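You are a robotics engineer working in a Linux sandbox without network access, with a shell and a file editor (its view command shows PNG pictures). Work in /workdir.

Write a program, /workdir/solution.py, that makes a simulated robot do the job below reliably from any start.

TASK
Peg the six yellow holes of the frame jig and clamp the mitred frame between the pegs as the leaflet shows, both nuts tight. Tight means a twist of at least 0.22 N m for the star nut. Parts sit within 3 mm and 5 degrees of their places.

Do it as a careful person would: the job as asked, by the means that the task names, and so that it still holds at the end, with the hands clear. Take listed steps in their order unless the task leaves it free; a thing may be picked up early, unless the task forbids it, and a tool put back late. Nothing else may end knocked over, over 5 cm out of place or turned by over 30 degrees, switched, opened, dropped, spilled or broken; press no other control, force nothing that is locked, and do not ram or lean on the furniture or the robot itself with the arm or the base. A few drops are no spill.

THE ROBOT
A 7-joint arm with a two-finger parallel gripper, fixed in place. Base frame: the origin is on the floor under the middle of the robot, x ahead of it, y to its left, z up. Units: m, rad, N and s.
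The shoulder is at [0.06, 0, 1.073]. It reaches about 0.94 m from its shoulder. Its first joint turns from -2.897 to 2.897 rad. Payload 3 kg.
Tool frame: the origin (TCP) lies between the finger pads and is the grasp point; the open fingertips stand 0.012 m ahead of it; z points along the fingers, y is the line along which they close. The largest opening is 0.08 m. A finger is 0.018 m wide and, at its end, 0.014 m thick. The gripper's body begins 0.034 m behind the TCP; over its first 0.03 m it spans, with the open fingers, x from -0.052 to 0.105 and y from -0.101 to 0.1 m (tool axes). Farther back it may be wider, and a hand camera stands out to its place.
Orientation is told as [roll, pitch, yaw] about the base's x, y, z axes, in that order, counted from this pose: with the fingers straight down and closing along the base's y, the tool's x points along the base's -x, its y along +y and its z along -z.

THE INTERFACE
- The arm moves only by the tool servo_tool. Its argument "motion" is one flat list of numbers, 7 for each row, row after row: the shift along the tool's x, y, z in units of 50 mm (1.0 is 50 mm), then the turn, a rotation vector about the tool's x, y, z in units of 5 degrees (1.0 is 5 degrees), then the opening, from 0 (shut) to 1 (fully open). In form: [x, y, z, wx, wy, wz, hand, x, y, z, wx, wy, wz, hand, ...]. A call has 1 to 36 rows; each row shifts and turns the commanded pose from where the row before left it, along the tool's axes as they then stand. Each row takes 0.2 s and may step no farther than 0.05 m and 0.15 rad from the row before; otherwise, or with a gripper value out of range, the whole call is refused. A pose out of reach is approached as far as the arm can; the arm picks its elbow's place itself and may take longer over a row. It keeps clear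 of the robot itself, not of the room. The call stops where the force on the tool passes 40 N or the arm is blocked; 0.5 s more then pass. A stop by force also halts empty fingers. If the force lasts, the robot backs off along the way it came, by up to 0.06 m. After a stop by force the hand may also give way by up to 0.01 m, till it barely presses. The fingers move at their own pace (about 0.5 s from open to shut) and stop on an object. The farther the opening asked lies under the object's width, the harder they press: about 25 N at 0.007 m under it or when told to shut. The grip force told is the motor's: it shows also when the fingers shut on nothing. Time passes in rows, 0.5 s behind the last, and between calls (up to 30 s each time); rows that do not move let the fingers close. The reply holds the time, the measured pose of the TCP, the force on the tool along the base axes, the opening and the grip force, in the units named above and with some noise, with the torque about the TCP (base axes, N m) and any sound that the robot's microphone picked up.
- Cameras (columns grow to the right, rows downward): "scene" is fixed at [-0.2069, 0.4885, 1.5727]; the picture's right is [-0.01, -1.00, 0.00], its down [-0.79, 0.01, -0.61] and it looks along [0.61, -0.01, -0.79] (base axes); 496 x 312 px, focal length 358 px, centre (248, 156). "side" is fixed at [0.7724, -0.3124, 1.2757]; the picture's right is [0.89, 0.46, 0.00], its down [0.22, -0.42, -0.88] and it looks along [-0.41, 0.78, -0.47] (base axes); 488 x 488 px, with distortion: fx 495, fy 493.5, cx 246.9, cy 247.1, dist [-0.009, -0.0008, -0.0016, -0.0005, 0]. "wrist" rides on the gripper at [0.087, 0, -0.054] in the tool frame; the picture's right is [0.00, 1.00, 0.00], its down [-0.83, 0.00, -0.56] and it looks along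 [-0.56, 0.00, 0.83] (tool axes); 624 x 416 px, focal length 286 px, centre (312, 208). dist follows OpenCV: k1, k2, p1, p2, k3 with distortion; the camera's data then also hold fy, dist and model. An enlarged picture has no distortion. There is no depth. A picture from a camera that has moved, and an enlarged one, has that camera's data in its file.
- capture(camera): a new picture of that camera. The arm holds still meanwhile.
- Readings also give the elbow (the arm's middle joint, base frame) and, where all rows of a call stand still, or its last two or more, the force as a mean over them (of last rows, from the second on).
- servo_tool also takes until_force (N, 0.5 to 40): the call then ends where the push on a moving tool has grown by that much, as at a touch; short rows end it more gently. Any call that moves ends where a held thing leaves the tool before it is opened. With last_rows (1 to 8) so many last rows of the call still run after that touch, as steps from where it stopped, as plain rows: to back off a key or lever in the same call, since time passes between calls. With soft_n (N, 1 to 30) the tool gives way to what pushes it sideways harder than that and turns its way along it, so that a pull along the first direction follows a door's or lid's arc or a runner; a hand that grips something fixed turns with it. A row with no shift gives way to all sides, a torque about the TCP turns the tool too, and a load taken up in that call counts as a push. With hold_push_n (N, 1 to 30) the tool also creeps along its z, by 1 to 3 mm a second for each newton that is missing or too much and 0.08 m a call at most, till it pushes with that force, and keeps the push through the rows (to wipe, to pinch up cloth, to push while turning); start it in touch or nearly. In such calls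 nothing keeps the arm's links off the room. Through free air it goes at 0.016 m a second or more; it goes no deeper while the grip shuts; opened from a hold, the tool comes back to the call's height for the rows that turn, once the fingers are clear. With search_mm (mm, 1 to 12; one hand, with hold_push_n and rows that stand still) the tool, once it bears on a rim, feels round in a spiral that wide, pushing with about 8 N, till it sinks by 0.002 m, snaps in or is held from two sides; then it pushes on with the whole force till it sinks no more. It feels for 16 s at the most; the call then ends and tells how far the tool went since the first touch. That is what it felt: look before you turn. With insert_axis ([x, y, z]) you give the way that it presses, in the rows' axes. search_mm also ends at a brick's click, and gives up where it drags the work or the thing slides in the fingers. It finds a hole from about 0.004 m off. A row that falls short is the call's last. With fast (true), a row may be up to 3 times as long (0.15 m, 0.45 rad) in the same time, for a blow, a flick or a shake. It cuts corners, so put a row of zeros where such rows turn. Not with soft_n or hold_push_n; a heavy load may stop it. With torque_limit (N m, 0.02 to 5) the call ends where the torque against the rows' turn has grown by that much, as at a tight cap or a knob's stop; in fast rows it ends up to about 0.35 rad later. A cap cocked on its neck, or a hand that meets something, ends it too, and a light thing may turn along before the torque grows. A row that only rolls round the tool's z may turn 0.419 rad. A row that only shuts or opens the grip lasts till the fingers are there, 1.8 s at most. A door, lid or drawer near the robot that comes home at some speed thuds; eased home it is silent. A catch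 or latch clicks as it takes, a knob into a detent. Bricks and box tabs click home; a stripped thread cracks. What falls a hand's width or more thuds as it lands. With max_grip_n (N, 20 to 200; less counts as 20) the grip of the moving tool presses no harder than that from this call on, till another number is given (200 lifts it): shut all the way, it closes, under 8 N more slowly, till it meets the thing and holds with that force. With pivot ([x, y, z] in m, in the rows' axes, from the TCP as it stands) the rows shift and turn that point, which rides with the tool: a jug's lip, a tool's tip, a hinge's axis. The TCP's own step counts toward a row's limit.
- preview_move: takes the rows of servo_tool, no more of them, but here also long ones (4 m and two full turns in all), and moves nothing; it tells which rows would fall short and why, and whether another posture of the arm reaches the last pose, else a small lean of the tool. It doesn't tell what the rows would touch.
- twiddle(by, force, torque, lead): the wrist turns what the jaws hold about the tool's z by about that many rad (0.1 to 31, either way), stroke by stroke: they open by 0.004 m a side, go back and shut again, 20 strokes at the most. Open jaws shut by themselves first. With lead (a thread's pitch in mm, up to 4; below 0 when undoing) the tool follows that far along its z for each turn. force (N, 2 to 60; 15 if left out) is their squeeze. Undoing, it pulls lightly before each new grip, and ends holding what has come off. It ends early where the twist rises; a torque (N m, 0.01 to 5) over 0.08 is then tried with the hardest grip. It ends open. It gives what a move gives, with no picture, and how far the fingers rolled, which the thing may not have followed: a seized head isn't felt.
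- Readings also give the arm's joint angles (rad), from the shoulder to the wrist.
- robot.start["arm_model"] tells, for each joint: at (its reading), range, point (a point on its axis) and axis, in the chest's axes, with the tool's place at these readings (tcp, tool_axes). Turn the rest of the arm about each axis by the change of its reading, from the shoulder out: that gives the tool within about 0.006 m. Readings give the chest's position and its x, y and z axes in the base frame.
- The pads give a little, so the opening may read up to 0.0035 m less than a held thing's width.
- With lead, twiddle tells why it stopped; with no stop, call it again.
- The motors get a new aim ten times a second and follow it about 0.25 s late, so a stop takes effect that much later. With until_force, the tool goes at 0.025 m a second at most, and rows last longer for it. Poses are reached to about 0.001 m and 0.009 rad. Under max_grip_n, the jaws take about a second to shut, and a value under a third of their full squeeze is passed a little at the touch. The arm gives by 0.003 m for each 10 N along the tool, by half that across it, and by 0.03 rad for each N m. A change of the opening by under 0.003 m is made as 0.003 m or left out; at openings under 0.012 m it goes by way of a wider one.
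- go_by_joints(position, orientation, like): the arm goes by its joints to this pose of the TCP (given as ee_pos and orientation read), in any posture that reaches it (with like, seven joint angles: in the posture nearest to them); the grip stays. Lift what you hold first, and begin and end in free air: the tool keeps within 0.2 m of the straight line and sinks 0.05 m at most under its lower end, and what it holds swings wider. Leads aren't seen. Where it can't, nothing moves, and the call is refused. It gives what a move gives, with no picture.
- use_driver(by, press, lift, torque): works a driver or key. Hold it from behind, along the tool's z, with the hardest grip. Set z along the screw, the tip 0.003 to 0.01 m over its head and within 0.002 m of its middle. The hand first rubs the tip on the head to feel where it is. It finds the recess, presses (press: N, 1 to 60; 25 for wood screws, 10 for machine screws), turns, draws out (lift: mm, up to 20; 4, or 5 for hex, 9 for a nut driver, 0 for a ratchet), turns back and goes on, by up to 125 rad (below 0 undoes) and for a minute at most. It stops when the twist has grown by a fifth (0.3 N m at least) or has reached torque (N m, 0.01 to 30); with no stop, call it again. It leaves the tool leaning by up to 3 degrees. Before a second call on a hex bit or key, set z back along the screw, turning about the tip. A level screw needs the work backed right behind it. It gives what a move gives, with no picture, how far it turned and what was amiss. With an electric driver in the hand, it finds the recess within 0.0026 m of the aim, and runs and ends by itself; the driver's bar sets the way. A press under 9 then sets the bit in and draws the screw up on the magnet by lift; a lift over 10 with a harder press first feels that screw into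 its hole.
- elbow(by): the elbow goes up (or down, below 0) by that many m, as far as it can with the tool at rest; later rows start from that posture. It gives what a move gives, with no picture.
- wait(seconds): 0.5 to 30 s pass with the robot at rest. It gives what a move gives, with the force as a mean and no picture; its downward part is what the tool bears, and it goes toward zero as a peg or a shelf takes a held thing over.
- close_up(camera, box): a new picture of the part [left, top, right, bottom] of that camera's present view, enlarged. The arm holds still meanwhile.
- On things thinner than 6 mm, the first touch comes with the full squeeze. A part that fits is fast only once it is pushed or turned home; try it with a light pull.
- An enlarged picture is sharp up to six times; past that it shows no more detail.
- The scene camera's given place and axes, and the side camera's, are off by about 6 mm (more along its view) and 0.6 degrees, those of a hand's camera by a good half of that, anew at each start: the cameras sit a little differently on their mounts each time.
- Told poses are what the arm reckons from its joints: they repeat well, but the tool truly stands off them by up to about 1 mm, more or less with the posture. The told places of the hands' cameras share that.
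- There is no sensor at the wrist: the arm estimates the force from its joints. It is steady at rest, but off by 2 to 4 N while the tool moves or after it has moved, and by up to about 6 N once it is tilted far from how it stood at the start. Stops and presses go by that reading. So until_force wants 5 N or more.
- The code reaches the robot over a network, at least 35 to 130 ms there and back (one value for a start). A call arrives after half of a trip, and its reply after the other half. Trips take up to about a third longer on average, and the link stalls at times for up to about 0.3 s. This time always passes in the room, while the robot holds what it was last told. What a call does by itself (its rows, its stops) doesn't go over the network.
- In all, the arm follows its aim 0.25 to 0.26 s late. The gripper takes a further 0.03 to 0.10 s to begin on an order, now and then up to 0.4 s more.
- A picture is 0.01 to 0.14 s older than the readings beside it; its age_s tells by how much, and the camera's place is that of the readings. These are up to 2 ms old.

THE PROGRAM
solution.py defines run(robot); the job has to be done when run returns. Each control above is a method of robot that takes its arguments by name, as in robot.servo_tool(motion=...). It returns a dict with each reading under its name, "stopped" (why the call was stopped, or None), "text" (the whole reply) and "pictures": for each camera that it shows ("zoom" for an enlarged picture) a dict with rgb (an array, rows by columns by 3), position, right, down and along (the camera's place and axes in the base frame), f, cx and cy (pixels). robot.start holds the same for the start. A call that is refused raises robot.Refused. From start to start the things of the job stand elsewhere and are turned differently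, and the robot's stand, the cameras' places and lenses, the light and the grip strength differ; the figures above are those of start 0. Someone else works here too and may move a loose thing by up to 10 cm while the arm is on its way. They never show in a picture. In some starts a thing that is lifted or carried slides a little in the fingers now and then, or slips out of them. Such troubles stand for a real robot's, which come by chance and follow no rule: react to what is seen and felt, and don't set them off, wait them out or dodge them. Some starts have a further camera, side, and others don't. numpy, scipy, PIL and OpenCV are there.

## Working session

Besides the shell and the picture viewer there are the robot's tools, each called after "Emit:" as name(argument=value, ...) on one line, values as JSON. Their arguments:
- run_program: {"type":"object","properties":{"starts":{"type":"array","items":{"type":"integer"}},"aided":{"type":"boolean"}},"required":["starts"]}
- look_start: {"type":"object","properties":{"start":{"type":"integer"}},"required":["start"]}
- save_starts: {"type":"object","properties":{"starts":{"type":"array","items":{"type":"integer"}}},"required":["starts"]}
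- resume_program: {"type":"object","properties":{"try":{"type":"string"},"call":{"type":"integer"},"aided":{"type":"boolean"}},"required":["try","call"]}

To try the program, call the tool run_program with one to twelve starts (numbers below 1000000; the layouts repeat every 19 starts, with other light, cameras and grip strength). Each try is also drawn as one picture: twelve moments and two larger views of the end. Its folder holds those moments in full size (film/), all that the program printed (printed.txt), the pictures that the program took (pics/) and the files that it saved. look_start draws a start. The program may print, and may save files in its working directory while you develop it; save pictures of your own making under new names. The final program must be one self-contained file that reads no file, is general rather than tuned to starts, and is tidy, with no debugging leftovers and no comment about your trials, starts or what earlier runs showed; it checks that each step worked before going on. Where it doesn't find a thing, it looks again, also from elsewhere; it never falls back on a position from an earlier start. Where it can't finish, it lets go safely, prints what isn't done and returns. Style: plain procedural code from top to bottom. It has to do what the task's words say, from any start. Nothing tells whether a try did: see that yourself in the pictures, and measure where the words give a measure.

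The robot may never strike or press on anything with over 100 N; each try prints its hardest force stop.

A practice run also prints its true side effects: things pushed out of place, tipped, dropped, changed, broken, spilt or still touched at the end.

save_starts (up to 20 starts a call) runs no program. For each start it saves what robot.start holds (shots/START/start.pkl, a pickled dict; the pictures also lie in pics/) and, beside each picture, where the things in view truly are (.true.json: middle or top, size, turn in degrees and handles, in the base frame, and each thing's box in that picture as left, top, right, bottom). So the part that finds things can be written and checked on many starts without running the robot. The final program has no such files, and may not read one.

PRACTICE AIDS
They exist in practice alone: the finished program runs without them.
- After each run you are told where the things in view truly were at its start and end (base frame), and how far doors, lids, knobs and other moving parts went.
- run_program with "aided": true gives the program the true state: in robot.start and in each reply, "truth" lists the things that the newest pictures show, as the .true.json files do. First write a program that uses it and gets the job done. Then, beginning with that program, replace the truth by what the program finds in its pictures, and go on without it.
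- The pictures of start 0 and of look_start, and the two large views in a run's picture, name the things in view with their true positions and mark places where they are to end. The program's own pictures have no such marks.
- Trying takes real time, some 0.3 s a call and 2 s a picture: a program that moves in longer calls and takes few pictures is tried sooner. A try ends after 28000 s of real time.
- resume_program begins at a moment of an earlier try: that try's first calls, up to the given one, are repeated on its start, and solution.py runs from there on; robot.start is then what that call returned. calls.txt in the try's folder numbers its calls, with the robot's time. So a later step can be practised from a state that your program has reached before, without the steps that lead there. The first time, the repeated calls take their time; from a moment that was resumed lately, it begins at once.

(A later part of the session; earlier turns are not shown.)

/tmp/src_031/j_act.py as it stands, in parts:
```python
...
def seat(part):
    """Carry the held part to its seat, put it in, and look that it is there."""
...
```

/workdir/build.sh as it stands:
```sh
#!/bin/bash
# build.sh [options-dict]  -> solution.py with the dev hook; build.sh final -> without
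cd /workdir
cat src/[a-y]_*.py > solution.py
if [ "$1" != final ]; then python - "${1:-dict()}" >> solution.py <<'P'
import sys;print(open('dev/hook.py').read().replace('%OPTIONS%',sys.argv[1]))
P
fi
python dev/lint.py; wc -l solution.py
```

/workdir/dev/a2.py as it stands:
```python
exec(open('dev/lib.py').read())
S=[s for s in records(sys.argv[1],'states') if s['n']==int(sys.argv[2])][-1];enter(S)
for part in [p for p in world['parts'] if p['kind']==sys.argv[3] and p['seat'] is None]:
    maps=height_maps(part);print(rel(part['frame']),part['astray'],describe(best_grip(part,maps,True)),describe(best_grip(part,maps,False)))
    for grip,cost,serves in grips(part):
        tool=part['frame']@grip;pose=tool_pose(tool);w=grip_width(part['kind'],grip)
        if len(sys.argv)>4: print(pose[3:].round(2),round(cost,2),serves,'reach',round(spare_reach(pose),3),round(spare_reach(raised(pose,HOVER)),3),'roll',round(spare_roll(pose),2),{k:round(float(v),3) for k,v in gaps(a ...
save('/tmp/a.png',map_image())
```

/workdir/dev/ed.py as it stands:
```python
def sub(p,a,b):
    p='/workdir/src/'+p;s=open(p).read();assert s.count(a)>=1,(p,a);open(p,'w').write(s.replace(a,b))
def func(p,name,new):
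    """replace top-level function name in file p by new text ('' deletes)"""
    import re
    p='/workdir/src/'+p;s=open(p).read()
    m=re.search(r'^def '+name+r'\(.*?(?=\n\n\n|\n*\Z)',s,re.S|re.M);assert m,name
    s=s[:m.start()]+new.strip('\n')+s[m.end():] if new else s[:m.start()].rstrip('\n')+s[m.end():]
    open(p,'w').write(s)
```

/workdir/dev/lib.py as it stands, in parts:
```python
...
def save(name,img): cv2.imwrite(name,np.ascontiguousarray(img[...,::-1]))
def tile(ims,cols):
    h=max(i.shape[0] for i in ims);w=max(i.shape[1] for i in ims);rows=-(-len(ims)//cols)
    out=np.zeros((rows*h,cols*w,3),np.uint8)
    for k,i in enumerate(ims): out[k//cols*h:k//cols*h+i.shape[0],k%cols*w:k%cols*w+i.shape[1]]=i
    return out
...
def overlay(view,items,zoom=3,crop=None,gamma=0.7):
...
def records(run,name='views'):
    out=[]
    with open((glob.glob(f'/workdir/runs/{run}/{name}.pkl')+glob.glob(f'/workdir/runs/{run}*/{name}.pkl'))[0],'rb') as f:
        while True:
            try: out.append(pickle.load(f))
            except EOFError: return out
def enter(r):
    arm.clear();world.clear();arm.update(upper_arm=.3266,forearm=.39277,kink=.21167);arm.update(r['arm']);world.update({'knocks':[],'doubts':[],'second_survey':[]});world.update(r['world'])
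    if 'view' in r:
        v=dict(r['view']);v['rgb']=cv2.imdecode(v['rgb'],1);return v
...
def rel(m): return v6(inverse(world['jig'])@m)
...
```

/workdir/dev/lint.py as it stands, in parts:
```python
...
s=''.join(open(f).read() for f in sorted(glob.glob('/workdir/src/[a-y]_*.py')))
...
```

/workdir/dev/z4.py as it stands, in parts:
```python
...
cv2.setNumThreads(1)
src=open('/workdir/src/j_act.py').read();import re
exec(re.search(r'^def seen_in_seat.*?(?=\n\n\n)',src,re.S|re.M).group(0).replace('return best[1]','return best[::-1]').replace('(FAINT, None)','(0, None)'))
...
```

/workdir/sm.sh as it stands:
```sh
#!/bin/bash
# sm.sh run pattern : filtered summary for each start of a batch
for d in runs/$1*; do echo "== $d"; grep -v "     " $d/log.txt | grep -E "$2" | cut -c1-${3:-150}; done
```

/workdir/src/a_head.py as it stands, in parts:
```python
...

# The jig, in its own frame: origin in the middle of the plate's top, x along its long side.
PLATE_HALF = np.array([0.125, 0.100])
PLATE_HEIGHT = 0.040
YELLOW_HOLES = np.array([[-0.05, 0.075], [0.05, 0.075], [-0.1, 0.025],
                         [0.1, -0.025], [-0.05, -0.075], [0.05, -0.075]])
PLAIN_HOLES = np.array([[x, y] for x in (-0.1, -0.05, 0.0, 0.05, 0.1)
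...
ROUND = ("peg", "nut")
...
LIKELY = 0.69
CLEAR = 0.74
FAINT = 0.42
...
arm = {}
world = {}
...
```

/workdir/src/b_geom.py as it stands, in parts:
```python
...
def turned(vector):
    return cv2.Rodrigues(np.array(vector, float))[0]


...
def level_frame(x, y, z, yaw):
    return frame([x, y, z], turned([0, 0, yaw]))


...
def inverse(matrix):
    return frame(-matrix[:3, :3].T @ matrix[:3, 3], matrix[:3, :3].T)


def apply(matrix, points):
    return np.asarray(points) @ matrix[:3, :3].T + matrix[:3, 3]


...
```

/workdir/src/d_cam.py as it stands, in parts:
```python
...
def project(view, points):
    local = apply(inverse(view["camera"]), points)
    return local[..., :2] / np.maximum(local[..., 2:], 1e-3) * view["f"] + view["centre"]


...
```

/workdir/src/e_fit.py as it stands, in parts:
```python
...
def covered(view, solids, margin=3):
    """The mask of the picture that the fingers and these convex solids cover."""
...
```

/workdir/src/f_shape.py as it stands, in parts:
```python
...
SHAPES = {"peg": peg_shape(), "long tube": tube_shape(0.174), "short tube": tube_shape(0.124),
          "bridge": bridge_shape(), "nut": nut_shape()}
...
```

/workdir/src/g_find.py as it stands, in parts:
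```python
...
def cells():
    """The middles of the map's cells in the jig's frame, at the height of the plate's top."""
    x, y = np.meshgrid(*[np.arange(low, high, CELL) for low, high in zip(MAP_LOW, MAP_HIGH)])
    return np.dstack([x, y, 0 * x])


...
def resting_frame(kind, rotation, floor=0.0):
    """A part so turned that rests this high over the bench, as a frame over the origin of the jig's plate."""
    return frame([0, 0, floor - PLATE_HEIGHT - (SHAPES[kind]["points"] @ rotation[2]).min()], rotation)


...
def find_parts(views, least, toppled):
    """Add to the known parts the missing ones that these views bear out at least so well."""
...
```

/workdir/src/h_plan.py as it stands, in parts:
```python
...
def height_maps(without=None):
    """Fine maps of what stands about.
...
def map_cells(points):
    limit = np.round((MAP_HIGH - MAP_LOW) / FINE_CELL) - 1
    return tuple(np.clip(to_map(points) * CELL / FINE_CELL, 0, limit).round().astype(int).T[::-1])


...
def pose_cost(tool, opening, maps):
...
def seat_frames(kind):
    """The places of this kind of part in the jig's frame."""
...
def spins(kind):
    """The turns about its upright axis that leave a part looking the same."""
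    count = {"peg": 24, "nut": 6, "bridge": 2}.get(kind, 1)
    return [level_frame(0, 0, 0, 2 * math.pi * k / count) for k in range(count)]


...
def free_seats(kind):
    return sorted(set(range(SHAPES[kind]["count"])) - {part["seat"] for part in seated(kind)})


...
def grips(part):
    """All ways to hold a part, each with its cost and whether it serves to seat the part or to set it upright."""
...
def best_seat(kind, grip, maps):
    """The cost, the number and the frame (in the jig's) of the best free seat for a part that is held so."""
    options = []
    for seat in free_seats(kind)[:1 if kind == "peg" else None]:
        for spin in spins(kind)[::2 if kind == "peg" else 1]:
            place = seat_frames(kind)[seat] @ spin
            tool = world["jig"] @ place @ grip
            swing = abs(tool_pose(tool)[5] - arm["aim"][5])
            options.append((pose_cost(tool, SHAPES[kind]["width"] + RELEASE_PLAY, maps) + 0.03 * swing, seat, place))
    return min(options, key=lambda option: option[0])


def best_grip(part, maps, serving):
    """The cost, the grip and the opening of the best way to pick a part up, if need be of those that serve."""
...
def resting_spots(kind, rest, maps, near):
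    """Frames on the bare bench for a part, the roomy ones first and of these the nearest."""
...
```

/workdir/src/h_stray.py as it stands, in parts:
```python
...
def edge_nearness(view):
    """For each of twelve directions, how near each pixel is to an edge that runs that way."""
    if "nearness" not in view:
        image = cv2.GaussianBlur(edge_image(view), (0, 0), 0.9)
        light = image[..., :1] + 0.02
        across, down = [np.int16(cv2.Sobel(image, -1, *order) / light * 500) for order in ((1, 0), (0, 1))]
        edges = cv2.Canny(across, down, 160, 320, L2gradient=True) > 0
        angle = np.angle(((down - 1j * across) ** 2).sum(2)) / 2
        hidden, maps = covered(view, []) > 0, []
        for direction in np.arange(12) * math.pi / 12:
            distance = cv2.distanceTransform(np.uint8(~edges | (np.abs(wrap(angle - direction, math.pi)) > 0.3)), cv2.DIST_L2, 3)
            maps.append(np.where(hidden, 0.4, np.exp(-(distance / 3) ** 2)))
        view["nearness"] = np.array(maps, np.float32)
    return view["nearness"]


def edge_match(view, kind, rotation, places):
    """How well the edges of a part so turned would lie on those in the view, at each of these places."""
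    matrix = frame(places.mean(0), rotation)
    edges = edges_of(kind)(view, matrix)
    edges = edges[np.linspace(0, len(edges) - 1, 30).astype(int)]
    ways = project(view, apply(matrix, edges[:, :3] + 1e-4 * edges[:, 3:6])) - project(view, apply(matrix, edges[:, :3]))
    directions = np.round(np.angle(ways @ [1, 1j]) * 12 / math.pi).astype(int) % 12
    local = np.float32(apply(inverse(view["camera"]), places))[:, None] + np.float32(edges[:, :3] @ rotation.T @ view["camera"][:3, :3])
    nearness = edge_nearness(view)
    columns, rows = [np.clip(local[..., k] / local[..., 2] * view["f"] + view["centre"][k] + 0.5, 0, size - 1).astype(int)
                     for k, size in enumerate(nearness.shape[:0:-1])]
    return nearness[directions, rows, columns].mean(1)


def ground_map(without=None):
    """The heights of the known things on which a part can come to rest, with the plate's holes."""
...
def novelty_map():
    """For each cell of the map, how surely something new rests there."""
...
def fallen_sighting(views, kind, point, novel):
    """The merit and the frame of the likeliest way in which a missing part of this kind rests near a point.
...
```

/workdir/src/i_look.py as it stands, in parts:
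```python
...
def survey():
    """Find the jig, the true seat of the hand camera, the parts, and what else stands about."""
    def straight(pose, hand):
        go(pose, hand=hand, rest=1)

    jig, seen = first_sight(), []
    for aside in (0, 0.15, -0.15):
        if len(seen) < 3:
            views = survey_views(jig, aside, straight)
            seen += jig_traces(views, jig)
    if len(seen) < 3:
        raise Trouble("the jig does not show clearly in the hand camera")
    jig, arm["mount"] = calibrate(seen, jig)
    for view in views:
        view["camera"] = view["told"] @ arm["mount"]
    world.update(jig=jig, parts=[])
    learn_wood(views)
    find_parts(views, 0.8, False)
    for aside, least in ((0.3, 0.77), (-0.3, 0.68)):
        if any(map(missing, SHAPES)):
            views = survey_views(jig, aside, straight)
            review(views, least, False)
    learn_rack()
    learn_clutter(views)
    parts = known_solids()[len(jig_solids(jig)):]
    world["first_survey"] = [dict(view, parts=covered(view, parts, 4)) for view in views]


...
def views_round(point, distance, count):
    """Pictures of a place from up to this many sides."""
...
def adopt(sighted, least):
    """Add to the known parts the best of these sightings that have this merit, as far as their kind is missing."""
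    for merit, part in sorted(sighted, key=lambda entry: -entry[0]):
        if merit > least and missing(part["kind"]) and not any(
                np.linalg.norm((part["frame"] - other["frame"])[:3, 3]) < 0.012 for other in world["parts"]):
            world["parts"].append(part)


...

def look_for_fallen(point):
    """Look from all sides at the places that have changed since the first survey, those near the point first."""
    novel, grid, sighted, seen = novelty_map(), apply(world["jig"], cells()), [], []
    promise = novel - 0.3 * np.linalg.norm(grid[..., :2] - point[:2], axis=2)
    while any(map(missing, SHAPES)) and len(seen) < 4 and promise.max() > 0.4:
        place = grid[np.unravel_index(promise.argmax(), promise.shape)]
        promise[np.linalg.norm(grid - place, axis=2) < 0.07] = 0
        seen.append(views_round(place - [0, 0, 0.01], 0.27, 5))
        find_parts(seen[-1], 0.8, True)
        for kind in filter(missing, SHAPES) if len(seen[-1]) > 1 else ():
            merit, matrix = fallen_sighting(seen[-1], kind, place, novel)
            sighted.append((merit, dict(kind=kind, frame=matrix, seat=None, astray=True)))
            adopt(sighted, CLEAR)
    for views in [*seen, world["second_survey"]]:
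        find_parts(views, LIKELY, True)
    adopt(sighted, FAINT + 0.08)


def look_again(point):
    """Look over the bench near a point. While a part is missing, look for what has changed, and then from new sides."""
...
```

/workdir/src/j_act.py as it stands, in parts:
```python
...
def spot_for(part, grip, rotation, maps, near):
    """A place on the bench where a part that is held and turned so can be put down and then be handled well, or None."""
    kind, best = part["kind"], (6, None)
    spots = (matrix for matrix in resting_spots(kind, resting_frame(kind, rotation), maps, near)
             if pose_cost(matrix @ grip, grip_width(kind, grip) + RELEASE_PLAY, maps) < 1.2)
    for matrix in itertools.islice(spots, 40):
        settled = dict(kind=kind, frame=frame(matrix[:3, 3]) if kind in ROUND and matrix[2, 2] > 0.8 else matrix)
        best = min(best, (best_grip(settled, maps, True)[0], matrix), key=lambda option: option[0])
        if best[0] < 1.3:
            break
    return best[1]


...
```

```bash
cd /workdir; cat > /tmp/t13.py <<'E'
exec(open('dev/lib.py').read())
runs={}
for p in sorted(glob.glob('runs/0[345]*_start*/states.pkl')):
    r=p.split('/')[1];runs[int(r.split('start')[1])%19]=r
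for l,run in sorted(runs.items()):
  S=records(run,'states')[0];enter(S);world['knocks']=[]
  if 'leaflets' not in world: print(l,run,'old');continue
  maps=height_maps()
  rest=resting_frame('peg',turned([0,math.pi/2,0]))
  part=dict(kind='peg',frame=world['jig']@level_frame(.2,-.1,0,0)@rest)
  gs=[g for g,c,s in grips(part) if s];line=[]
  for g in gs:
    line.append(' '.join(f"{min(9,min(pose_cost(world['jig']@seat@spin@g,.031,maps) for spin in spins('peg')[::2])):.1f}" for seat in seat_frames('peg')))
    cs=np.array([pose_cost(m@g,.041,maps) for m in resting_spots('peg',rest,maps,np.zeros(3))]);line.append(f'picks {(cs<.5).sum()}/{(cs<2).sum()}')
  print(l,(apply(inverse(world['jig']),arm['shoulder'])[:2]*1000).round(),' | '.join(line))
E
python /tmp/t13.py
```

```text
0 [  33. -603.] 0.7 0.0 9.0 0.0 4.4 0.1 | picks 10/33 | 0.7 0.0 0.3 0.0 2.8 0.1 | picks 4/11
1 [ -67. -553.] 0.7 0.7 9.0 0.7 7.4 3.0 | picks 25/75 | 0.7 0.7 0.7 0.7 5.8 2.4 | picks 14/30
2 [  34. -653.] 9.0 0.0 9.0 0.0 3.9 0.0 | picks 28/73 | 9.0 0.0 4.2 0.0 2.2 0.0 | picks 15/42
3 [ -18. -604.] 0.7 0.0 9.0 0.7 6.0 0.0 | picks 26/76 | 0.7 0.0 0.3 0.0 3.9 0.0 | picks 16/35
4 [ -17. -553.] 0.7 0.0 0.0 0.0 6.7 0.0 | picks 23/55 | 0.0 0.0 0.0 0.0 4.6 0.0 | picks 9/21
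5 [ -17. -652.] 9.0 0.0 9.0 0.0 5.2 0.0 | picks 16/43 | 9.0 0.0 4.7 0.0 3.2 0.0 | picks 9/20
6 [  33. -552.] 0.7 0.0 0.0 0.0 4.9 0.3 | picks 24/54 | 0.7 0.0 0.0 0.0 3.3 0.3 | picks 17/39
7 [ -17. -553.] 0.0 0.0 0.0 0.0 6.7 0.0 | picks 26/60 | 0.0 0.0 0.0 0.0 4.6 0.0 | picks 15/34
8 [ -18. -553.] 0.7 0.0 0.0 0.0 6.7 0.0 | picks 17/40 | 0.0 0.0 0.0 0.0 4.6 0.0 | picks 12/25
9 [  40. -535.] 0.0 0.0 0.0 0.0 4.7 0.4 | picks 13/33 | 0.0 0.0 0.0 0.0 3.2 0.4 | picks 7/21
10 [ 133. -603.] 0.7 0.0 9.0 0.3 2.0 1.2 | picks 20/51 | 0.7 0.0 0.7 0.0 1.0 0.9 | picks 12/36
11 [  33. -602.] 9.0 0.0 9.0 0.0 4.4 0.1 | picks 26/70 | 0.7 0.0 0.3 0.0 2.8 0.1 | picks 20/42
12 [  83. -603.] 0.7 0.7 9.0 0.0 3.1 0.5 | picks 27/54 | 0.7 0.0 0.7 0.0 1.8 0.4 | picks 15/37
13 [  32. -553.] 0.0 0.0 0.0 0.0 4.9 0.2 | picks 30/65 | 0.0 0.0 0.0 0.0 3.3 0.3 | picks 23/46
14 [-110. -484.] 0.0 0.0 0.0 0.0 6.2 0.0 | picks 23/51 | 0.0 0.0 0.0 0.0 5.2 0.0 | picks 12/26
15 [  32. -502.] 0.7 0.0 0.0 0.0 5.1 7.4 | picks 16/41 | 0.7 0.0 0.0 0.0 3.6 0.4 | picks 7/16
16 [  82. -553.] 0.0 0.0 0.0 0.1 3.3 0.8 | picks 17/51 | 0.0 0.0 0.0 0.0 2.1 0.7 | picks 5/19
17 [ -17. -603.] 0.7 0.0 9.0 0.0 5.9 0.0 | picks 12/32 | 0.7 0.0 0.0 0.0 3.8 0.0 | picks 5/15
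18 [  40. -585.] 0.7 0.0 9.0 0.0 4.3 0.2 | picks 25/47 | 0.3 0.0 0.0 0.0 2.8 0.2 | picks 13/31
```

```bash
cd /workdir; cat > /tmp/e3.py <<'E'
exec(open('dev/ed.py').read())
sub('a_head.py','''YELLOW_HOLES = np.array([[-0.05, 0.075], [0.05, 0.075], [-0.1, 0.025],
                         [0.1, -0.025], [-0.05, -0.075], [0.05, -0.075]])''','''YELLOW_HOLES = np.array([[-0.05, 0.075], [-0.1, 0.025], [-0.05, -0.075],
                         [0.05, -0.075], [0.05, 0.075], [0.1, -0.025]])''')
sub('a_head.py','''# The jig, in its own frame: origin in the middle of the plate's top, x along its long side.
''','''# The jig, in its own frame: origin in the middle of the plate's top, x along its long side.
# The yellow holes are pegged in the order given; the last ones leave most room for a slanted hand.
''')
sub('h_plan.py','''    for seat in free_seats(kind)[:1 if kind == "peg" else None]:''','''    for seat in free_seats(kind)[:1 if kind == "peg" and grip[2, 2] < -0.85 else None]:''')
sub('j_act.py','''    for matrix in itertools.islice(spots, 40):''','''    for matrix in itertools.islice(spots, 800 if kind in ROUND else 80):''')
E
python /tmp/e3.py; ./build.sh "dict(do=open('/workdir/dev/do_slips.py').read(),slips=3,patience=14,slots=['peg6','peg5','peg4','peg3','peg2','peg1'],stop='long tube')"; rm -rf runs/0[0-2]*_start*/pics runs/03[0-5]*_start*/pics; du -sh runs
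```

```text
2191 solution.py
16G	runs
```

Emit:
run_program(starts=[60,61,62,63,64,65,66,67])

```text
start 60: the program ran to its end; ended at 446 s after 235 calls; force stops 0; side effects: none; picture: runs/055_start60/film.png
truly, at the start (base frame, m): locating peg middle [0.262, 0.453, 0.772], turned -45.0 degrees; locating peg middle [0.296, 0.486, 0.772], turned -45.0 degrees; locating peg middle [0.33, 0.52, 0.772], turned -45.0 degrees; locating peg middle [0.363, 0.554, 0.772], turned -45.0 degrees; locating peg middle [0.397, 0.588, 0.772], turned -45.0 degrees; locating peg middle [0.431, 0.622, 0.772], turned -45.0 degrees; long mitred tube middle [0.371, 0.645, 0.75], turned 48.0 degrees; long mitred tube middle [0.241, 0.657, 0.75], turned -134.0 degrees; short mitred tube middle [0.337, 0.355, 0.75], turned -22.0 degrees; short mitred tube middle [0.228, 0.536, 0.75], turned 14.0 degrees; clamp bridge middle [0.685, 0.485, 0.748], turned -135.0 degrees; clamp bridge middle [0.487, 0.224, 0.748], turned 45.0 degrees; star nut middle [0.636, 0.28, 0.751], turned -34.0 degrees; star nut middle [0.749, 0.383, 0.751], turned 46.0 degrees; grill rod middle [0.159, 0.619, 0.76], turned 45.0 degrees; grill rod middle [0.131, 0.647, 0.76], turned 45.0 degrees
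truly, at the end (base frame, m): locating peg middle [0.516, 0.502, 0.788], turned -44.0 degrees; locating peg middle [0.41, 0.396, 0.788], turned -41.0 degrees; locating peg middle [0.446, 0.502, 0.788], turned -45.0 degrees; locating peg middle [0.481, 0.325, 0.788], turned -50.0 degrees; locating peg middle [0.552, 0.325, 0.788], turned -40.0 degrees; locating peg middle [0.587, 0.431, 0.788], turned -45.0 degrees; long mitred tube middle [0.371, 0.645, 0.75], turned 48.0 degrees; long mitred tube middle [0.241, 0.657, 0.75], turned -134.0 degrees; short mitred tube middle [0.337, 0.355, 0.75], turned -22.0 degrees; short mitred tube middle [0.228, 0.536, 0.75], turned 14.0 degrees; clamp bridge middle [0.685, 0.485, 0.748], turned -135.0 degrees; clamp bridge middle [0.487, 0.224, 0.748], turned 45.0 degrees; star nut middle [0.636, 0.28, 0.751], turned -34.0 degrees; star nut middle [0.749, 0.383, 0.751], turned 46.0 degrees; pointed upright middle [0.695, 0.115, 0.752], turned -45.0 degrees; pointed upright middle [0.737, 0.072, 0.752], turned -45.0 degrees
truly, parts that move: left fixture clamp lever turns from 0 (shut) to 98 (open) degrees: 98 at the start, 98 to 98 on the way, 98 at the end; left fixture clamp plunger slides from -1 (shut) to 14 (open) mm: 12.1 at the start, 12.1 to 12.1 on the way, 12.1 at the end
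Trying again: the peg slipped out of the fingers.
Trying again: the peg slipped out of the fingers.
Trying again: the peg slipped out of the fingers.

start 61: the simulator could not run this start; take another

start 62: the program ran to its end; ended at 544 s after 291 calls; force stops 0; side effects: none; picture: runs/055_start62/film.png
truly, at the start (base frame, m): locating peg middle [0.297, 0.488, 0.772], turned -45.0 degrees; locating peg middle [0.331, 0.522, 0.772], turned -45.0 degrees; locating peg middle [0.365, 0.556, 0.772], turned -45.0 degrees; locating peg middle [0.399, 0.59, 0.772], turned -45.0 degrees; locating peg middle [0.433, 0.624, 0.772], turned -45.0 degrees; locating peg middle [0.467, 0.658, 0.772], turned -45.0 degrees; long mitred tube middle [0.46, 0.742, 0.75], turned 45.0 degrees; long mitred tube middle [0.392, 0.749, 0.75], turned 56.0 degrees; short mitred tube middle [0.263, 0.53, 0.75], turned 49.0 degrees; short mitred tube middle [0.226, 0.582, 0.75], turned 34.0 degrees; clamp bridge middle [0.504, 0.253, 0.748], turned 50.0 degrees; clamp bridge middle [0.79, 0.399, 0.748], turned -52.0 degrees; star nut middle [0.672, 0.318, 0.751], turned -42.0 degrees; star nut middle [0.764, 0.264, 0.751], turned 29.0 degrees; grill rod middle [0.194, 0.654, 0.76], turned 45.0 degrees
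truly, at the end (base frame, m): locating peg middle [0.587, 0.361, 0.788], turned 79.0 degrees; locating peg middle [0.516, 0.361, 0.788], turned -51.0 degrees; locating peg middle [0.446, 0.431, 0.788], turned -46.0 degrees; locating peg middle [0.552, 0.537, 0.788], turned -45.0 degrees; locating peg middle [0.481, 0.538, 0.788], turned -45.0 degrees; locating peg middle [0.622, 0.467, 0.788], turned -45.0 degrees; long mitred tube middle [0.46, 0.742, 0.75], turned 45.0 degrees; long mitred tube middle [0.392, 0.749, 0.75], turned 56.0 degrees; short mitred tube middle [0.263, 0.53, 0.75], turned 49.0 degrees; short mitred tube middle [0.226, 0.582, 0.75], turned 34.0 degrees; clamp bridge middle [0.504, 0.253, 0.748], turned 50.0 degrees; clamp bridge middle [0.79, 0.399, 0.748], turned -52.0 degrees; star nut middle [0.672, 0.318, 0.751], turned -42.0 degrees; star nut middle [0.764, 0.264, 0.751], turned 29.0 degrees; pointed upright middle [0.73, 0.15, 0.752], turned -45.0 degrees; pointed upright middle [0.773, 0.108, 0.752], turned -45.0 degrees
truly, parts that move: left fixture clamp lever turns from 0 (shut) to 98 (open) degrees: 98 at the start, 98 to 98 on the way, 98 at the end; left fixture clamp plunger slides from -1 (shut) to 14 (open) mm: 12.1 at the start, 12.1 to 12.1 on the way, 12.1 at the end
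Trying again: the peg slipped out of the fingers.
Trying again: the peg slipped out of the fingers.
Trying again: the peg slipped out of the fingers.
Trying again: the peg slipped out of the fingers.

start 63: the program ran to its end; ended at 2158 s after 939 calls; force stops 0; side effects: none; picture: runs/055_start63/film.png
truly, at the start (base frame, m): locating peg middle [0.191, 0.453, 0.772], turned -45.0 degrees; locating peg middle [0.225, 0.486, 0.772], turned -45.0 degrees; locating peg middle [0.259, 0.52, 0.772], turned -45.0 degrees; locating peg middle [0.293, 0.554, 0.772], turned -45.0 degrees; locating peg middle [0.327, 0.588, 0.772], turned -45.0 degrees; locating peg middle [0.361, 0.622, 0.772], turned -45.0 degrees; long mitred tube middle [0.304, 0.651, 0.75], turned 43.0 degrees; long mitred tube middle [0.277, 0.708, 0.75], turned 42.0 degrees; short mitred tube middle [0.28, 0.333, 0.75], turned -39.0 degrees; short mitred tube middle [0.127, 0.562, 0.75], turned 59.0 degrees; clamp bridge middle [0.734, 0.281, 0.748], turned -123.0 degrees; clamp bridge middle [0.382, 0.242, 0.748], turned 79.0 degrees; star nut middle [0.586, 0.286, 0.751], turned -36.0 degrees; star nut middle [0.632, 0.213, 0.751], turned -32.0 degrees; pointed upright middle [0.624, 0.115, 0.752], turned -45.0 degrees; left fixture clamp lever middle [0.712, -0.011, 0.892], turned to 98.0 degrees (shut 0.0, open 98.0)
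truly, at the end (base frame, m): locating peg middle [0.339, 0.396, 0.788], turned -45.0 degrees; locating peg middle [0.41, 0.325, 0.788], turned -45.0 degrees; locating peg middle [0.31, 0.52, 0.753], turned 126.0 degrees; locating peg middle [0.445, 0.502, 0.788], turned -45.0 degrees; locating peg middle [0.353, 0.559, 0.752], turned -6.0 degrees; locating peg middle [0.375, 0.502, 0.788], turned -45.0 degrees; long mitred tube middle [0.304, 0.651, 0.75], turned 43.0 degrees; long mitred tube middle [0.277, 0.708, 0.75], turned 42.0 degrees; short mitred tube middle [0.28, 0.333, 0.75], turned -39.0 degrees; short mitred tube middle [0.127, 0.562, 0.75], turned 59.0 degrees; clamp bridge middle [0.734, 0.281, 0.748], turned -123.0 degrees; clamp bridge middle [0.382, 0.242, 0.748], turned 79.0 degrees; star nut middle [0.586, 0.286, 0.751], turned -36.0 degrees; star nut middle [0.632, 0.213, 0.751], turned -32.0 degrees; leaflet middle [0.67, 0.553, 0.873], turned -46.0 degrees; pointed upright middle [0.624, 0.115, 0.752], turned -45.0 degrees
truly, parts that move: left fixture clamp lever turns from 0 (shut) to 98 (open) degrees: 98 at the start, 98 to 98 on the way, 98 at the end; left fixture clamp plunger slides from -1 (shut) to 14 (open) mm: 12.1 at the start, 12.1 to 12.1 on the way, 12.1 at the end
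Trying again: the peg slipped out of the fingers.
Trying again: the peg slipped out of the fingers.
Trying again: there is no way to grip a peg.
Trying again: there is no way to grip a peg.
Trying again: a peg is missing.
Trying again: a peg is missing.
Trying again: a peg is missing.
Trying again: a peg is missing.
Trying again: a peg is missing.
Trying again: a peg is missing.
Not done: 4 of 6 pegs are seen in place; 0 of 2 long tubes are seen in place; 0 of 2 short tubes are seen in place; 0 of 2 bridges are seen in place; 0 of 2 nuts are seen in place.

start 64: the program ran to its end; ended at 803 s after 444 calls; force stops 0; side effects: none; picture: runs/055_start64/film.png
truly, at the start (base frame, m): locating peg middle [0.226, 0.417, 0.772], turned -45.0 degrees; locating peg middle [0.26, 0.451, 0.772], turned -45.0 degrees; locating peg middle [0.294, 0.485, 0.772], turned -45.0 degrees; locating peg middle [0.328, 0.519, 0.772], turned -45.0 degrees; locating peg middle [0.362, 0.553, 0.772], turned -45.0 degrees; locating peg middle [0.396, 0.587, 0.772], turned -45.0 degrees; long mitred tube middle [0.415, 0.695, 0.75], turned 121.0 degrees; long mitred tube middle [0.54, 0.529, 0.75], turned -81.0 degrees; short mitred tube middle [0.189, 0.474, 0.75], turned 54.0 degrees; short mitred tube middle [0.295, 0.305, 0.75], turned -51.0 degrees; clamp bridge middle [0.557, 0.17, 0.748], turned 12.0 degrees; clamp bridge middle [0.407, 0.203, 0.748], turned -8.0 degrees; star nut middle [0.682, 0.312, 0.751], turned -73.0 degrees; star nut middle [0.734, 0.254, 0.751], turned -59.0 degrees; pointed upright middle [0.659, 0.08, 0.752], turned -45.0 degrees; pointed upright middle [0.702, 0.037, 0.752], turned -45.0 degrees
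truly, at the end (base frame, m): locating peg middle [0.446, 0.29, 0.788], turned -63.0 degrees; locating peg middle [0.516, 0.29, 0.788], turned -34.0 degrees; locating peg middle [0.41, 0.467, 0.788], turned -45.0 degrees; locating peg middle [0.481, 0.467, 0.788], turned -45.0 degrees; locating peg middle [0.551, 0.396, 0.788], turned 144.0 degrees; locating peg middle [0.375, 0.36, 0.788], turned -44.0 degrees; long mitred tube middle [0.415, 0.695, 0.75], turned 121.0 degrees; long mitred tube middle [0.54, 0.529, 0.75], turned -81.0 degrees; short mitred tube middle [0.189, 0.474, 0.75], turned 54.0 degrees; short mitred tube middle [0.28, 0.287, 0.75], turned -29.0 degrees; clamp bridge middle [0.557, 0.17, 0.748], turned 12.0 degrees; clamp bridge middle [0.407, 0.203, 0.748], turned -8.0 degrees; star nut middle [0.682, 0.312, 0.751], turned -73.0 degrees; star nut middle [0.734, 0.254, 0.751], turned -59.0 degrees; pointed upright middle [0.659, 0.08, 0.752], turned -45.0 degrees; pointed upright middle [0.702, 0.037, 0.752], turned -45.0 degrees
truly, parts that move: left fixture clamp lever turns from 0 (shut) to 98 (open) degrees: 98 at the start, 98 to 98 on the way, 98 at the end; left fixture clamp plunger slides from -1 (shut) to 14 (open) mm: 12.1 at the start, 12.1 to 12.1 on the way, 12.1 at the end
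Trying again: the peg slipped out of the fingers.
Trying again: the peg slipped out of the fingers.
Trying again: the peg slipped out of the fingers.
Trying again: the peg slipped out of the fingers.

start 65: the program ran to its end; ended at 644 s after 363 calls; force stops 0; side effects: none; picture: runs/055_start65/film.png
truly, at the start (base frame, m): locating peg middle [0.226, 0.417, 0.772], turned -45.0 degrees; locating peg middle [0.26, 0.451, 0.772], turned -45.0 degrees; locating peg middle [0.294, 0.485, 0.772], turned -45.0 degrees; locating peg middle [0.328, 0.519, 0.772], turned -45.0 degrees; locating peg middle [0.362, 0.553, 0.772], turned -45.0 degrees; locating peg middle [0.396, 0.587, 0.772], turned -45.0 degrees; long mitred tube middle [0.317, 0.603, 0.75], turned 49.0 degrees; long mitred tube middle [0.282, 0.655, 0.75], turned 32.0 degrees; short mitred tube middle [0.172, 0.477, 0.75], turned 51.0 degrees; short mitred tube middle [0.157, 0.542, 0.75], turned -135.0 degrees; clamp bridge middle [0.584, 0.086, 0.748], turned -60.0 degrees; clamp bridge middle [0.548, 0.189, 0.748], turned 5.0 degrees; star nut middle [0.639, 0.267, 0.751], turned -23.0 degrees; star nut middle [0.73, 0.227, 0.751], turned -46.0 degrees; grill rod middle [0.124, 0.583, 0.76], turned 45.0 degrees; grill rod middle [0.095, 0.612, 0.76], turned 45.0 degrees
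truly, at the end (base frame, m): locating peg middle [0.552, 0.396, 0.788], turned -45.0 degrees; locating peg middle [0.375, 0.36, 0.788], turned -44.0 degrees; locating peg middle [0.516, 0.29, 0.788], turned 57.0 degrees; locating peg middle [0.446, 0.29, 0.788], turned -45.0 degrees; locating peg middle [0.481, 0.467, 0.788], turned -45.0 degrees; locating peg middle [0.41, 0.467, 0.788], turned -45.0 degrees; long mitred tube middle [0.317, 0.603, 0.75], turned 49.0 degrees; long mitred tube middle [0.282, 0.655, 0.75], turned 32.0 degrees; short mitred tube middle [0.172, 0.477, 0.75], turned 51.0 degrees; short mitred tube middle [0.157, 0.542, 0.75], turned -135.0 degrees; clamp bridge middle [0.584, 0.086, 0.748], turned -60.0 degrees; clamp bridge middle [0.548, 0.189, 0.748], turned 5.0 degrees; star nut middle [0.639, 0.267, 0.751], turned -23.0 degrees; star nut middle [0.73, 0.227, 0.751], turned -46.0 degrees; pointed upright middle [0.659, 0.08, 0.752], turned -45.0 degrees; pointed upright middle [0.702, 0.037, 0.752], turned -45.0 degrees
truly, parts that move: left fixture clamp lever turns from 0 (shut) to 98 (open) degrees: 98 at the start, 98 to 98 on the way, 98 at the end; left fixture clamp plunger slides from -1 (shut) to 14 (open) mm: 12.1 at the start, 12.1 to 12.1 on the way, 12.1 at the end
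Trying again: the peg slipped out of the fingers.
Trying again: the peg slipped out of the fingers.
Trying again: the peg slipped out of the fingers.
Trying again: the peg slipped out of the fingers.

start 66: the program ran to its end; ended at 668 s after 328 calls; force stops 0; side effects: none; picture: runs/055_start66/film.png
truly, at the start (base frame, m): locating peg middle [0.455, 0.235, 0.772], turned -90.0 degrees; locating peg middle [0.503, 0.235, 0.772], turned -90.0 degrees; locating peg middle [0.551, 0.235, 0.772], turned -90.0 degrees; locating peg middle [0.599, 0.235, 0.772], turned -90.0 degrees; locating peg middle [0.647, 0.235, 0.772], turned -90.0 degrees; locating peg middle [0.695, 0.235, 0.772], turned -90.0 degrees; long mitred tube middle [0.715, 0.295, 0.75], turned -168.0 degrees; long mitred tube middle [0.647, 0.369, 0.75], turned 2.0 degrees; short mitred tube middle [0.487, 0.307, 0.75], turned -13.0 degrees; short mitred tube middle [0.456, 0.106, 0.75], turned -115.0 degrees; clamp bridge middle [0.433, -0.055, 0.748], turned -20.0 degrees; clamp bridge middle [0.546, -0.183, 0.748], turned -168.0 degrees; star nut middle [0.69, -0.116, 0.751], turned 112.0 degrees; star nut middle [0.66, -0.191, 0.751], turned -111.0 degrees; grill rod middle [0.5, 0.425, 0.76], turned 0.0 degrees; grill rod middle [0.5, 0.465, 0.76], turned 0.0 degrees
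truly, at the end (base frame, m): locating peg middle [0.52, 0.09, 0.788], turned -90.0 degrees; locating peg middle [0.62, 0.14, 0.788], turned -79.0 degrees; locating peg middle [0.52, -0.01, 0.788], turned -90.0 degrees; locating peg middle [0.67, -0.01, 0.788], turned -102.0 degrees; locating peg middle [0.67, 0.09, 0.788], turned -89.0 degrees; locating peg middle [0.57, -0.06, 0.788], turned 123.0 degrees; long mitred tube middle [0.715, 0.295, 0.75], turned -168.0 degrees; long mitred tube middle [0.647, 0.369, 0.75], turned 2.0 degrees; short mitred tube middle [0.487, 0.307, 0.75], turned -13.0 degrees; short mitred tube middle [0.456, 0.106, 0.75], turned -115.0 degrees; clamp bridge middle [0.433, -0.055, 0.748], turned -20.0 degrees; clamp bridge middle [0.546, -0.183, 0.748], turned -168.0 degrees; star nut middle [0.69, -0.116, 0.751], turned 112.0 degrees; star nut middle [0.66, -0.191, 0.751], turned -111.0 degrees; pointed upright middle [0.523, -0.31, 0.752], turned -90.0 degrees; leaflet middle [0.893, -0.057, 0.873], turned -103.0 degrees
truly, parts that move: left fixture clamp lever turns from 0 (shut) to 98 (open) degrees: 98 at the start, 98 to 98 on the way, 98 at the end; left fixture clamp plunger slides from -1 (shut) to 14 (open) mm: 12.1 at the start, 12.1 to 12.1 on the way, 12.1 at the end
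Trying again: the peg slipped out of the fingers.
Trying again: the peg slipped out of the fingers.
Trying again: the peg slipped out of the fingers.

start 67: the simulator could not run this start; take another
```

```bash
cd /workdir; ls runs | grep 055; free -m | head -2; ./sm.sh 055_start63 "TROUBLE|FALLEN|PLACE|SPOT|PICK peg.*p|FOUND|DROPPED" 130 | head -50
```

```text
055_start60
055_start61
055_start62
055_start63
055_start64
055_start65
055_start66
055_start67
               total        used        free      shared  buff/cache   available
Mem:            3984         374        3394          13         456        3610
== runs/055_start63
[20 t25] PICK peg (-194.5 4.2 -8.4 0 0 0) grip (0 0 13 0 0 135) 0.041
[33 t47] PICK peg (-194.5 -43.8 -8.3 0 0 0) grip (0 0 13 0 0 135) 0.041
[41 t58] DROPPED 1 4
[41 t58] TROUBLE the peg slipped out of the fingers
[67 t93] PLACE [-150.   24.  -10.]
[77 t118] FALLEN peg 5 0.6 (-154.6 3.1 -26.6 73.1 60.8 -79.9) 0.08  4s
[77 t118] PLACE [-62.  84. -10.]
[87 t145] FALLEN peg 5 0.61 (-153.9 2.7 -24.1 68.8 58.8 -78.9) 0.15  4s
[87 t145] PLACE [-94. -18. -10.]
[97 t172] FALLEN peg 5 0.67 (-155.4 3.2 -27.5 72.5 61.2 -79.3) 0.08  4s
[97 t172] PLACE [-10.  26. -10.]
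[107 t200] FALLEN peg 5 0.15 (-134.5 1.5 2.8 71.7 60.7 -79.8) 0.1  61s
[107 t200] FOUND peg (-156.7 3.8 -27.6 82 60 -82) -0.0 
[107 t200] PICK peg (-194.7 100.2 -8.7 0 0 0) grip (0 0 13 0 0 45) 0.041
[120 t217] PICK peg (-194.5 -139.7 -8.1 0 0 0) grip (0 0 13 0 0 45) 0.041
[133 t235] PICK peg (-194.6 52.2 -8.6 0 0 0) grip (0 0 13 0 0 45) 0.041
[141 t249] DROPPED 4 13
[141 t249] TROUBLE the peg slipped out of the fingers
[167 t292] PLACE [-160.  -24.  -10.]
[177 t317] FALLEN peg 5 0.58 (-155.8 -7.9 -30.5 81.8 70.6 -72.5) -0.13  4s
[177 t317] PLACE [-148.   46.  -10.]
[187 t350] FALLEN peg 5 0.59 (-154.4 -8.8 -25.5 69.4 64.2 -74.3) 0.07  4s
[187 t350] PLACE [-34. -76. -10.]
[197 t381] FALLEN peg 5 0.57 (-155.3 -9.6 -24.9 71.9 62.1 -73.6) 0.06  4s
[197 t381] PLACE [-62.  84. -10.]
[207 t411] FALLEN peg 5 0.59 (-155 -9.8 -26 78.4 70.6 -71) -0.1  4s
[207 t411] FOUND peg (-157.8 -8.6 -27.6 79 62.5 -79) -0.0 
[207 t411] FOUND peg (-157 48.1 -27.5 36.1 84.6 -36.1) -0.0 
[207 t411] PICK peg (-194.7 -91.9 -8 0 0 0) grip (0 0 13 0 0 30) 0.041
[221 t456] TROUBLE there is no way to grip a peg
[248 t504] PLACE [-160.  -24.  -10.]
[258 t532] FALLEN peg 5 0.51 (-155.1 -8.6 -26.9 74.3 66.5 -74.1) -0.01  4s
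[258 t532] PLACE [-148.   46.  -10.]
[268 t561] FALLEN peg 5 0.53 (-156.7 -8.9 -33.1 91.5 79.1 -65.4) -0.34  4s
[268 t561] PLACE [ 40. -68. -10.]
[278 t590] FALLEN peg 5 0.39 (113.7 -134.9 -27 109.1 37.4 -102.4) -0.06  4s
[278 t590] PLACE [-36. -66. -10.]
[288 t620] FALLEN peg 5 0.54 (-155.5 55.5 -26 -98.2 66 74.6) -0.26  4s
[288 t620] FOUND peg (-156.4 48.7 -27.5 33.7 85.4 -33.7) 0.0 
[288 t620] TROUBLE there is no way to grip a peg
[314 t680] PLACE [-160.  -24.  -10.]
[324 t706] FALLEN peg 5 0.47 (-137.7 36.9 -29.4 -70.1 61.6 76.9) 0.1  4s
[324 t706] PLACE [-148.   46.  -10.]
[334 t735] FALLEN peg 5 0.48 (-153.9 52.3 -31.2 46.4 89.5 -40.5) -0.14  4s
[334 t735] PLACE [-34. -76. -10.]
[344 t764] FALLEN peg 5 0.53 (-155 39.3 -22.9 -102.4 79.9 58.3) -0.49  4s
[344 t764] PLACE [ 40. -68. -10.]
[354 t793] FALLEN peg 5 0.38 (64.3 -172.3 -22.4 95.5 24 -123.2) 0.25  4s
[354 t793] FOUND peg (-156.4 48.7 -27.5 33.3 85.5 -33.3) 0.0 
```

```bash
cd /workdir; ls -la runs/055_start61 runs/055_start67 | head -20; tail -3 runs/055_start61/log.txt | cut -c1-200; cat > /tmp/t14.py <<'E'
exec(open('dev/lib.py').read())
run=sys.argv[1];a,b=int(sys.argv[2]),int(sys.argv[3]);P=np.array(eval(sys.argv[4]))/1000
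ims=[]
for r in [r for r in records(run) if a<=r['n']<=b][:6]:
    v=enter(r);u=project(v,apply(world['jig'],P))
    ims.append(overlay(v,[(p['kind'],p['frame']) for p in world['parts'] if p['frame'] is not None and p['seat'] is None and np.linalg.norm(rel(p['frame'])[:3]/1000-P)<0.1] if len(sys.argv)>5 else [],2,(*u,80)))
save('/tmp/a.png',tile(ims,3))
E
python /tmp/t14.py 055_start63 249 258 "[-157,20,-27]"; python dev/a2.py 055_start63 221 peg
```

```text
runs/055_start61:
total 41592
drwxr-xr-x   4 agent agent     4096 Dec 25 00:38 .
drwxr-xr-x 178 agent agent     4096 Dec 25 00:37 ..
drwxr-xr-x   2 agent agent    12288 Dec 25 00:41 .link
-rw-r--r--   1 agent agent 10390180 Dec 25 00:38 first.pkl
-rw-r--r--   1 agent agent    16086 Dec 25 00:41 log.txt
drwxr-xr-x   2 agent agent     4096 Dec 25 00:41 pics
-rw-r--r--   1 agent agent       50 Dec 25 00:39 printed.txt
-rw-r--r--   1 agent agent   108043 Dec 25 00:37 solution.py
-rw-r--r--   1 agent agent 13126159 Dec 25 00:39 states.pkl
-rw-r--r--   1 agent agent 18909522 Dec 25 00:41 views.pkl

runs/055_start67:
total 47004
drwxr-xr-x   4 agent agent     4096 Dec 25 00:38 .
drwxr-xr-x 178 agent agent     4096 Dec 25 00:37 ..
drwxr-xr-x   2 agent agent    12288 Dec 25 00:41 .link
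-rw-r--r--   1 agent agent 10390180 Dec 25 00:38 first.pkl
-rw-r--r--   1 agent agent    18424 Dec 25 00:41 log.txt
[121 t195]     servo 15  [0.4034, 0.3309, 0.9523] [-0.003, 0.352, -0.143] F [0.3, 0.4, 0.6] T [-0.18, -0.01, 0.0] o 0.0799 J [0.9, 0.09, -0.22, 2.26, 0.31, 1.07, 0.63]  
[123 t198]     servo 21  [0.408, 0.3288, 0.9526] [0.004, 0.351, 2.365] F [-0.6, -1.2, -0.2] T [0.04, -0.05, 0.02] o 0.0799 J [0.89, -0.0, -0.05, 2.42, -0.49, 0.82, -1.16]  
[125 t203]     servo 26  [0.4036, 0.333, 0.9519] [-0.004, 0.349, -0.839] F [1.3, -0.3, 0.0] T [-0.05, 0.09, 0.19] o 0.0799 J [0.87, -0.01, -0.19, 2.42, 0.49, 0.82, 1.17]  
[-157.8   -8.6  -27.6   79.    62.5  -79. ] False NONE NONE
[-157.    48.1  -27.5   36.1   84.6  -36.1] False NONE NONE
```

View /tmp/a.png

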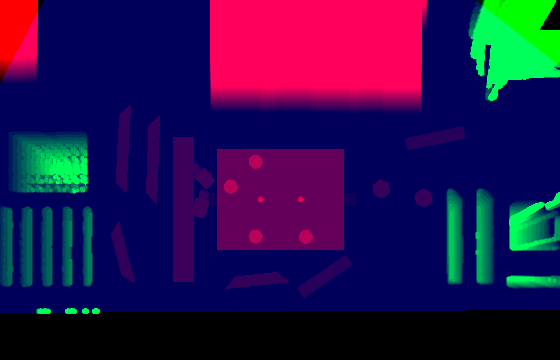

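```bash
cd /workdir; python /tmp/t14.py 055_start63 249 258 "[-157,20,-27]"; cp /tmp/a.png /tmp/b.png; tail -2 runs/055_start67/log.txt | cut -c1-200; ./sm.sh 055_start61 "TROUBLE|FALLEN|PLACE|SPOT|FOUND|DROPPED" 130 | tail -4;  ./sm.sh 055_start67 "TROUBLE|FALLEN|PLACE|SPOT|FOUND|DROPPED" 130 | tail -4; dmesg 2>/dev/null | tail -3
```

```text
[134 t194] CONFIRM long tube 1 True (0.1 0.5 -0.1 0 0 0.1) 0.94 [1. 1.]
[134 t194] CONFIRM short tube 1 True (-2.3 -1.1 0 0 0 0.6) 0.96 [0.98 1.  ]
[106 t156] FALLEN peg 5 0.3 (-83.4 26.5 23.2 74.5 0.2 -163.8) 0.66  4s
[106 t156] PLACE [-76.  28. -10.]
[116 t182] FALLEN peg 5 0.36 (-64.8 25 12.3 67.1 0.6 -166.9) 0.72  4s
[116 t182] PLACE [ -6. -74. -10.]
[82 t110] PLACE [-60. -62. -10.]
[92 t134] FALLEN peg 5 0.91 (-71.5 -63.6 25.9 -0.2 0.1 0) 1.0  4s
[127 t184] DROPPED 8 14
[127 t184] TROUBLE the peg slipped out of the fingers
```

View /tmp/b.png

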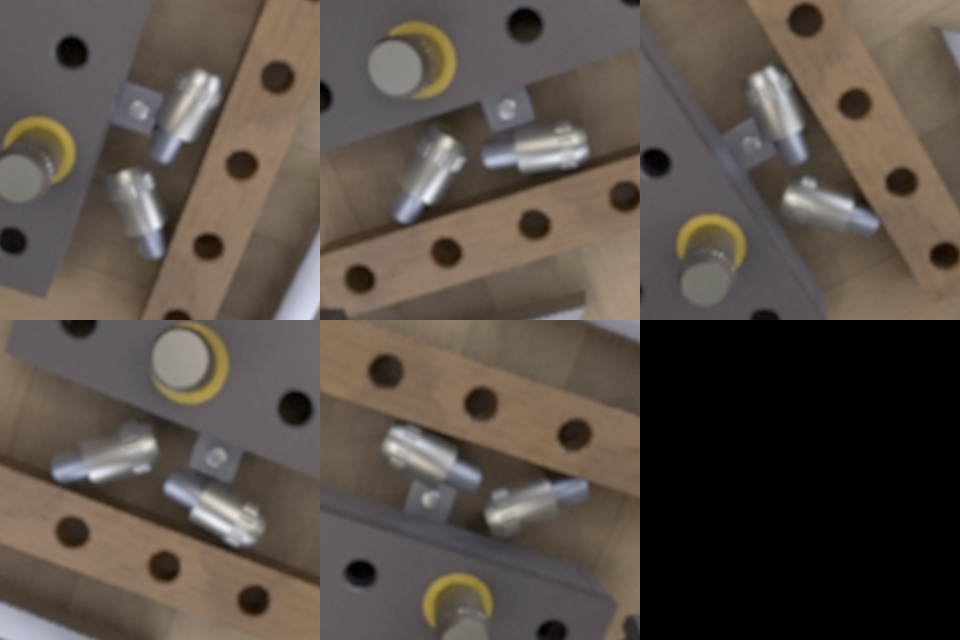

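```bash
cd /workdir; cat > /tmp/e4.py <<'E'
exec(open('dev/ed.py').read())
func('i_look.py','look_for_fallen','''
def look_for_fallen(point):
    """Look from all sides at the places that have changed since the first survey, those near the point first."""
    novel, grid, sighted = novelty_map(), apply(world["jig"], cells()), []
    promise = novel - 0.3 * np.linalg.norm(grid[..., :2] - point[:2], axis=2)
    for _ in range(4):
        if any(map(missing, SHAPES)) and promise.max() > 0.4:
            place = grid[np.unravel_index(promise.argmax(), promise.shape)]
            promise[np.linalg.norm(grid - place, axis=2) < 0.07] = 0
            views = views_round(place - [0, 0, 0.01], 0.27, 5)
            find_parts(views, 0.8, True)
            for kind in filter(missing, SHAPES) if len(views) > 1 else ():
                merit, matrix = fallen_sighting(views, kind, place, novel)
                sighted.append((merit, dict(kind=kind, frame=matrix, seat=None, astray=True)))
            adopt(sighted, CLEAR)
            find_parts(views, LIKELY, True)
    find_parts(world["second_survey"], LIKELY, True)
    adopt(sighted, FAINT + 0.08)
''')
sub('h_stray.py','view["nearness"] = np.array(maps, np.float32)','view["nearness"] = np.array(maps, np.float16)')
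sub('h_stray.py','return nearness[directions, rows, columns].mean(1)','return nearness[directions, rows, columns].mean(1, np.float32)')
sub('i_look.py','''[dict(view, parts=covered(view, parts, 4)) for view in views]''','''[dict(parts=covered(view, parts, 4), **{key: view[key] for key in VIEW_KEYS}) for view in views]''')
sub('i_look.py','VIEW_KEYS','("tints", "f", "centre", "camera", "tool")')
sub('i_look.py','''    world["first_survey"] = [dict(parts=covered(view, parts, 4), **{key: view[key] for key in ("tints", "f", "centre", "camera", "tool")}) for view in views]''','''    world["first_survey"] = [{"parts": covered(view, parts, 4), **{key: view[key] for key in ("rgb", "f", "centre", "camera", "tool")}}
                             for view in views]''')
E
python /tmp/e4.py; ./build.sh "dict()"
cat > /tmp/t15.py <<'E'
exec(open('dev/lib.py').read())
S=[s for s in records(sys.argv[1],'states') if s['n']==int(sys.argv[2])][-1];enter(S);world['knocks']=[]
print([ (rel(p['frame'])[:2].round().tolist()) for p in world['parts'] if p['kind']=='peg'], (apply(inverse(world['jig']),world['rack'])*1000).round()[[0,-1]])
rest=resting_frame('peg',turned([0,math.pi/2,0]));maps=height_maps();g=ground_map()
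for y in (-0.09,-0.045,-0.01,0.03,0.07):
  line=[]
  for yaw in np.arange(0,360,22.5):
    cs=[]
    xs=[x for x in np.arange(-0.17,-0.13,0.002) if (lambda P:(P[:,2]-world['jig'][2,3]-g[map_cells(P)]).min()>-0.001)(apply(world['jig']@level_frame(x,y,0,np.radians(yaw))@rest,SHAPES['peg']['points']))]
    for x in (xs[1:2]+xs[-2:-1] if len(xs)>3 else xs[len(xs)//2:][:1]):
        c=best_grip(dict(kind='peg',frame=world['jig']@level_frame(x,y,0,np.radians(yaw))@rest,astray=True),maps,False)[0];cs.append('X' if c==math.inf else str(min(9,int(c))))
    line.append(''.join(cs).ljust(2,'.'))
  print(y,' '.join(line))
E
python /tmp/t15.py 055_start63 33
```

```text
2193 solution.py
[[-50.0, 75.0], [-194.0, -140.0], [-195.0, 52.0], [-194.0, -44.0], [-195.0, -92.0], [-194.0, 100.0]] [[-215.  124.  -40.]
 [-175. -164.  -16.]]
-0.09 .. .. 3. 43 33 33 33 .. .. .. 3. 43 33 32 33 ..
-0.045 .. .. X. 45 XX X4 X. .. .. .. X. X5 XX 45 X. ..
-0.01 .. .. .. .. 3. 44 .. .. .. .. .. .. 3. 4. 4. ..
0.03 .. .. X. XX XX .. .. .. .. .. X. XX XX .. .. ..
0.07 .. .. 3. 44 33 44 3. .. .. .. 3. 44 33 44 3. ..
```

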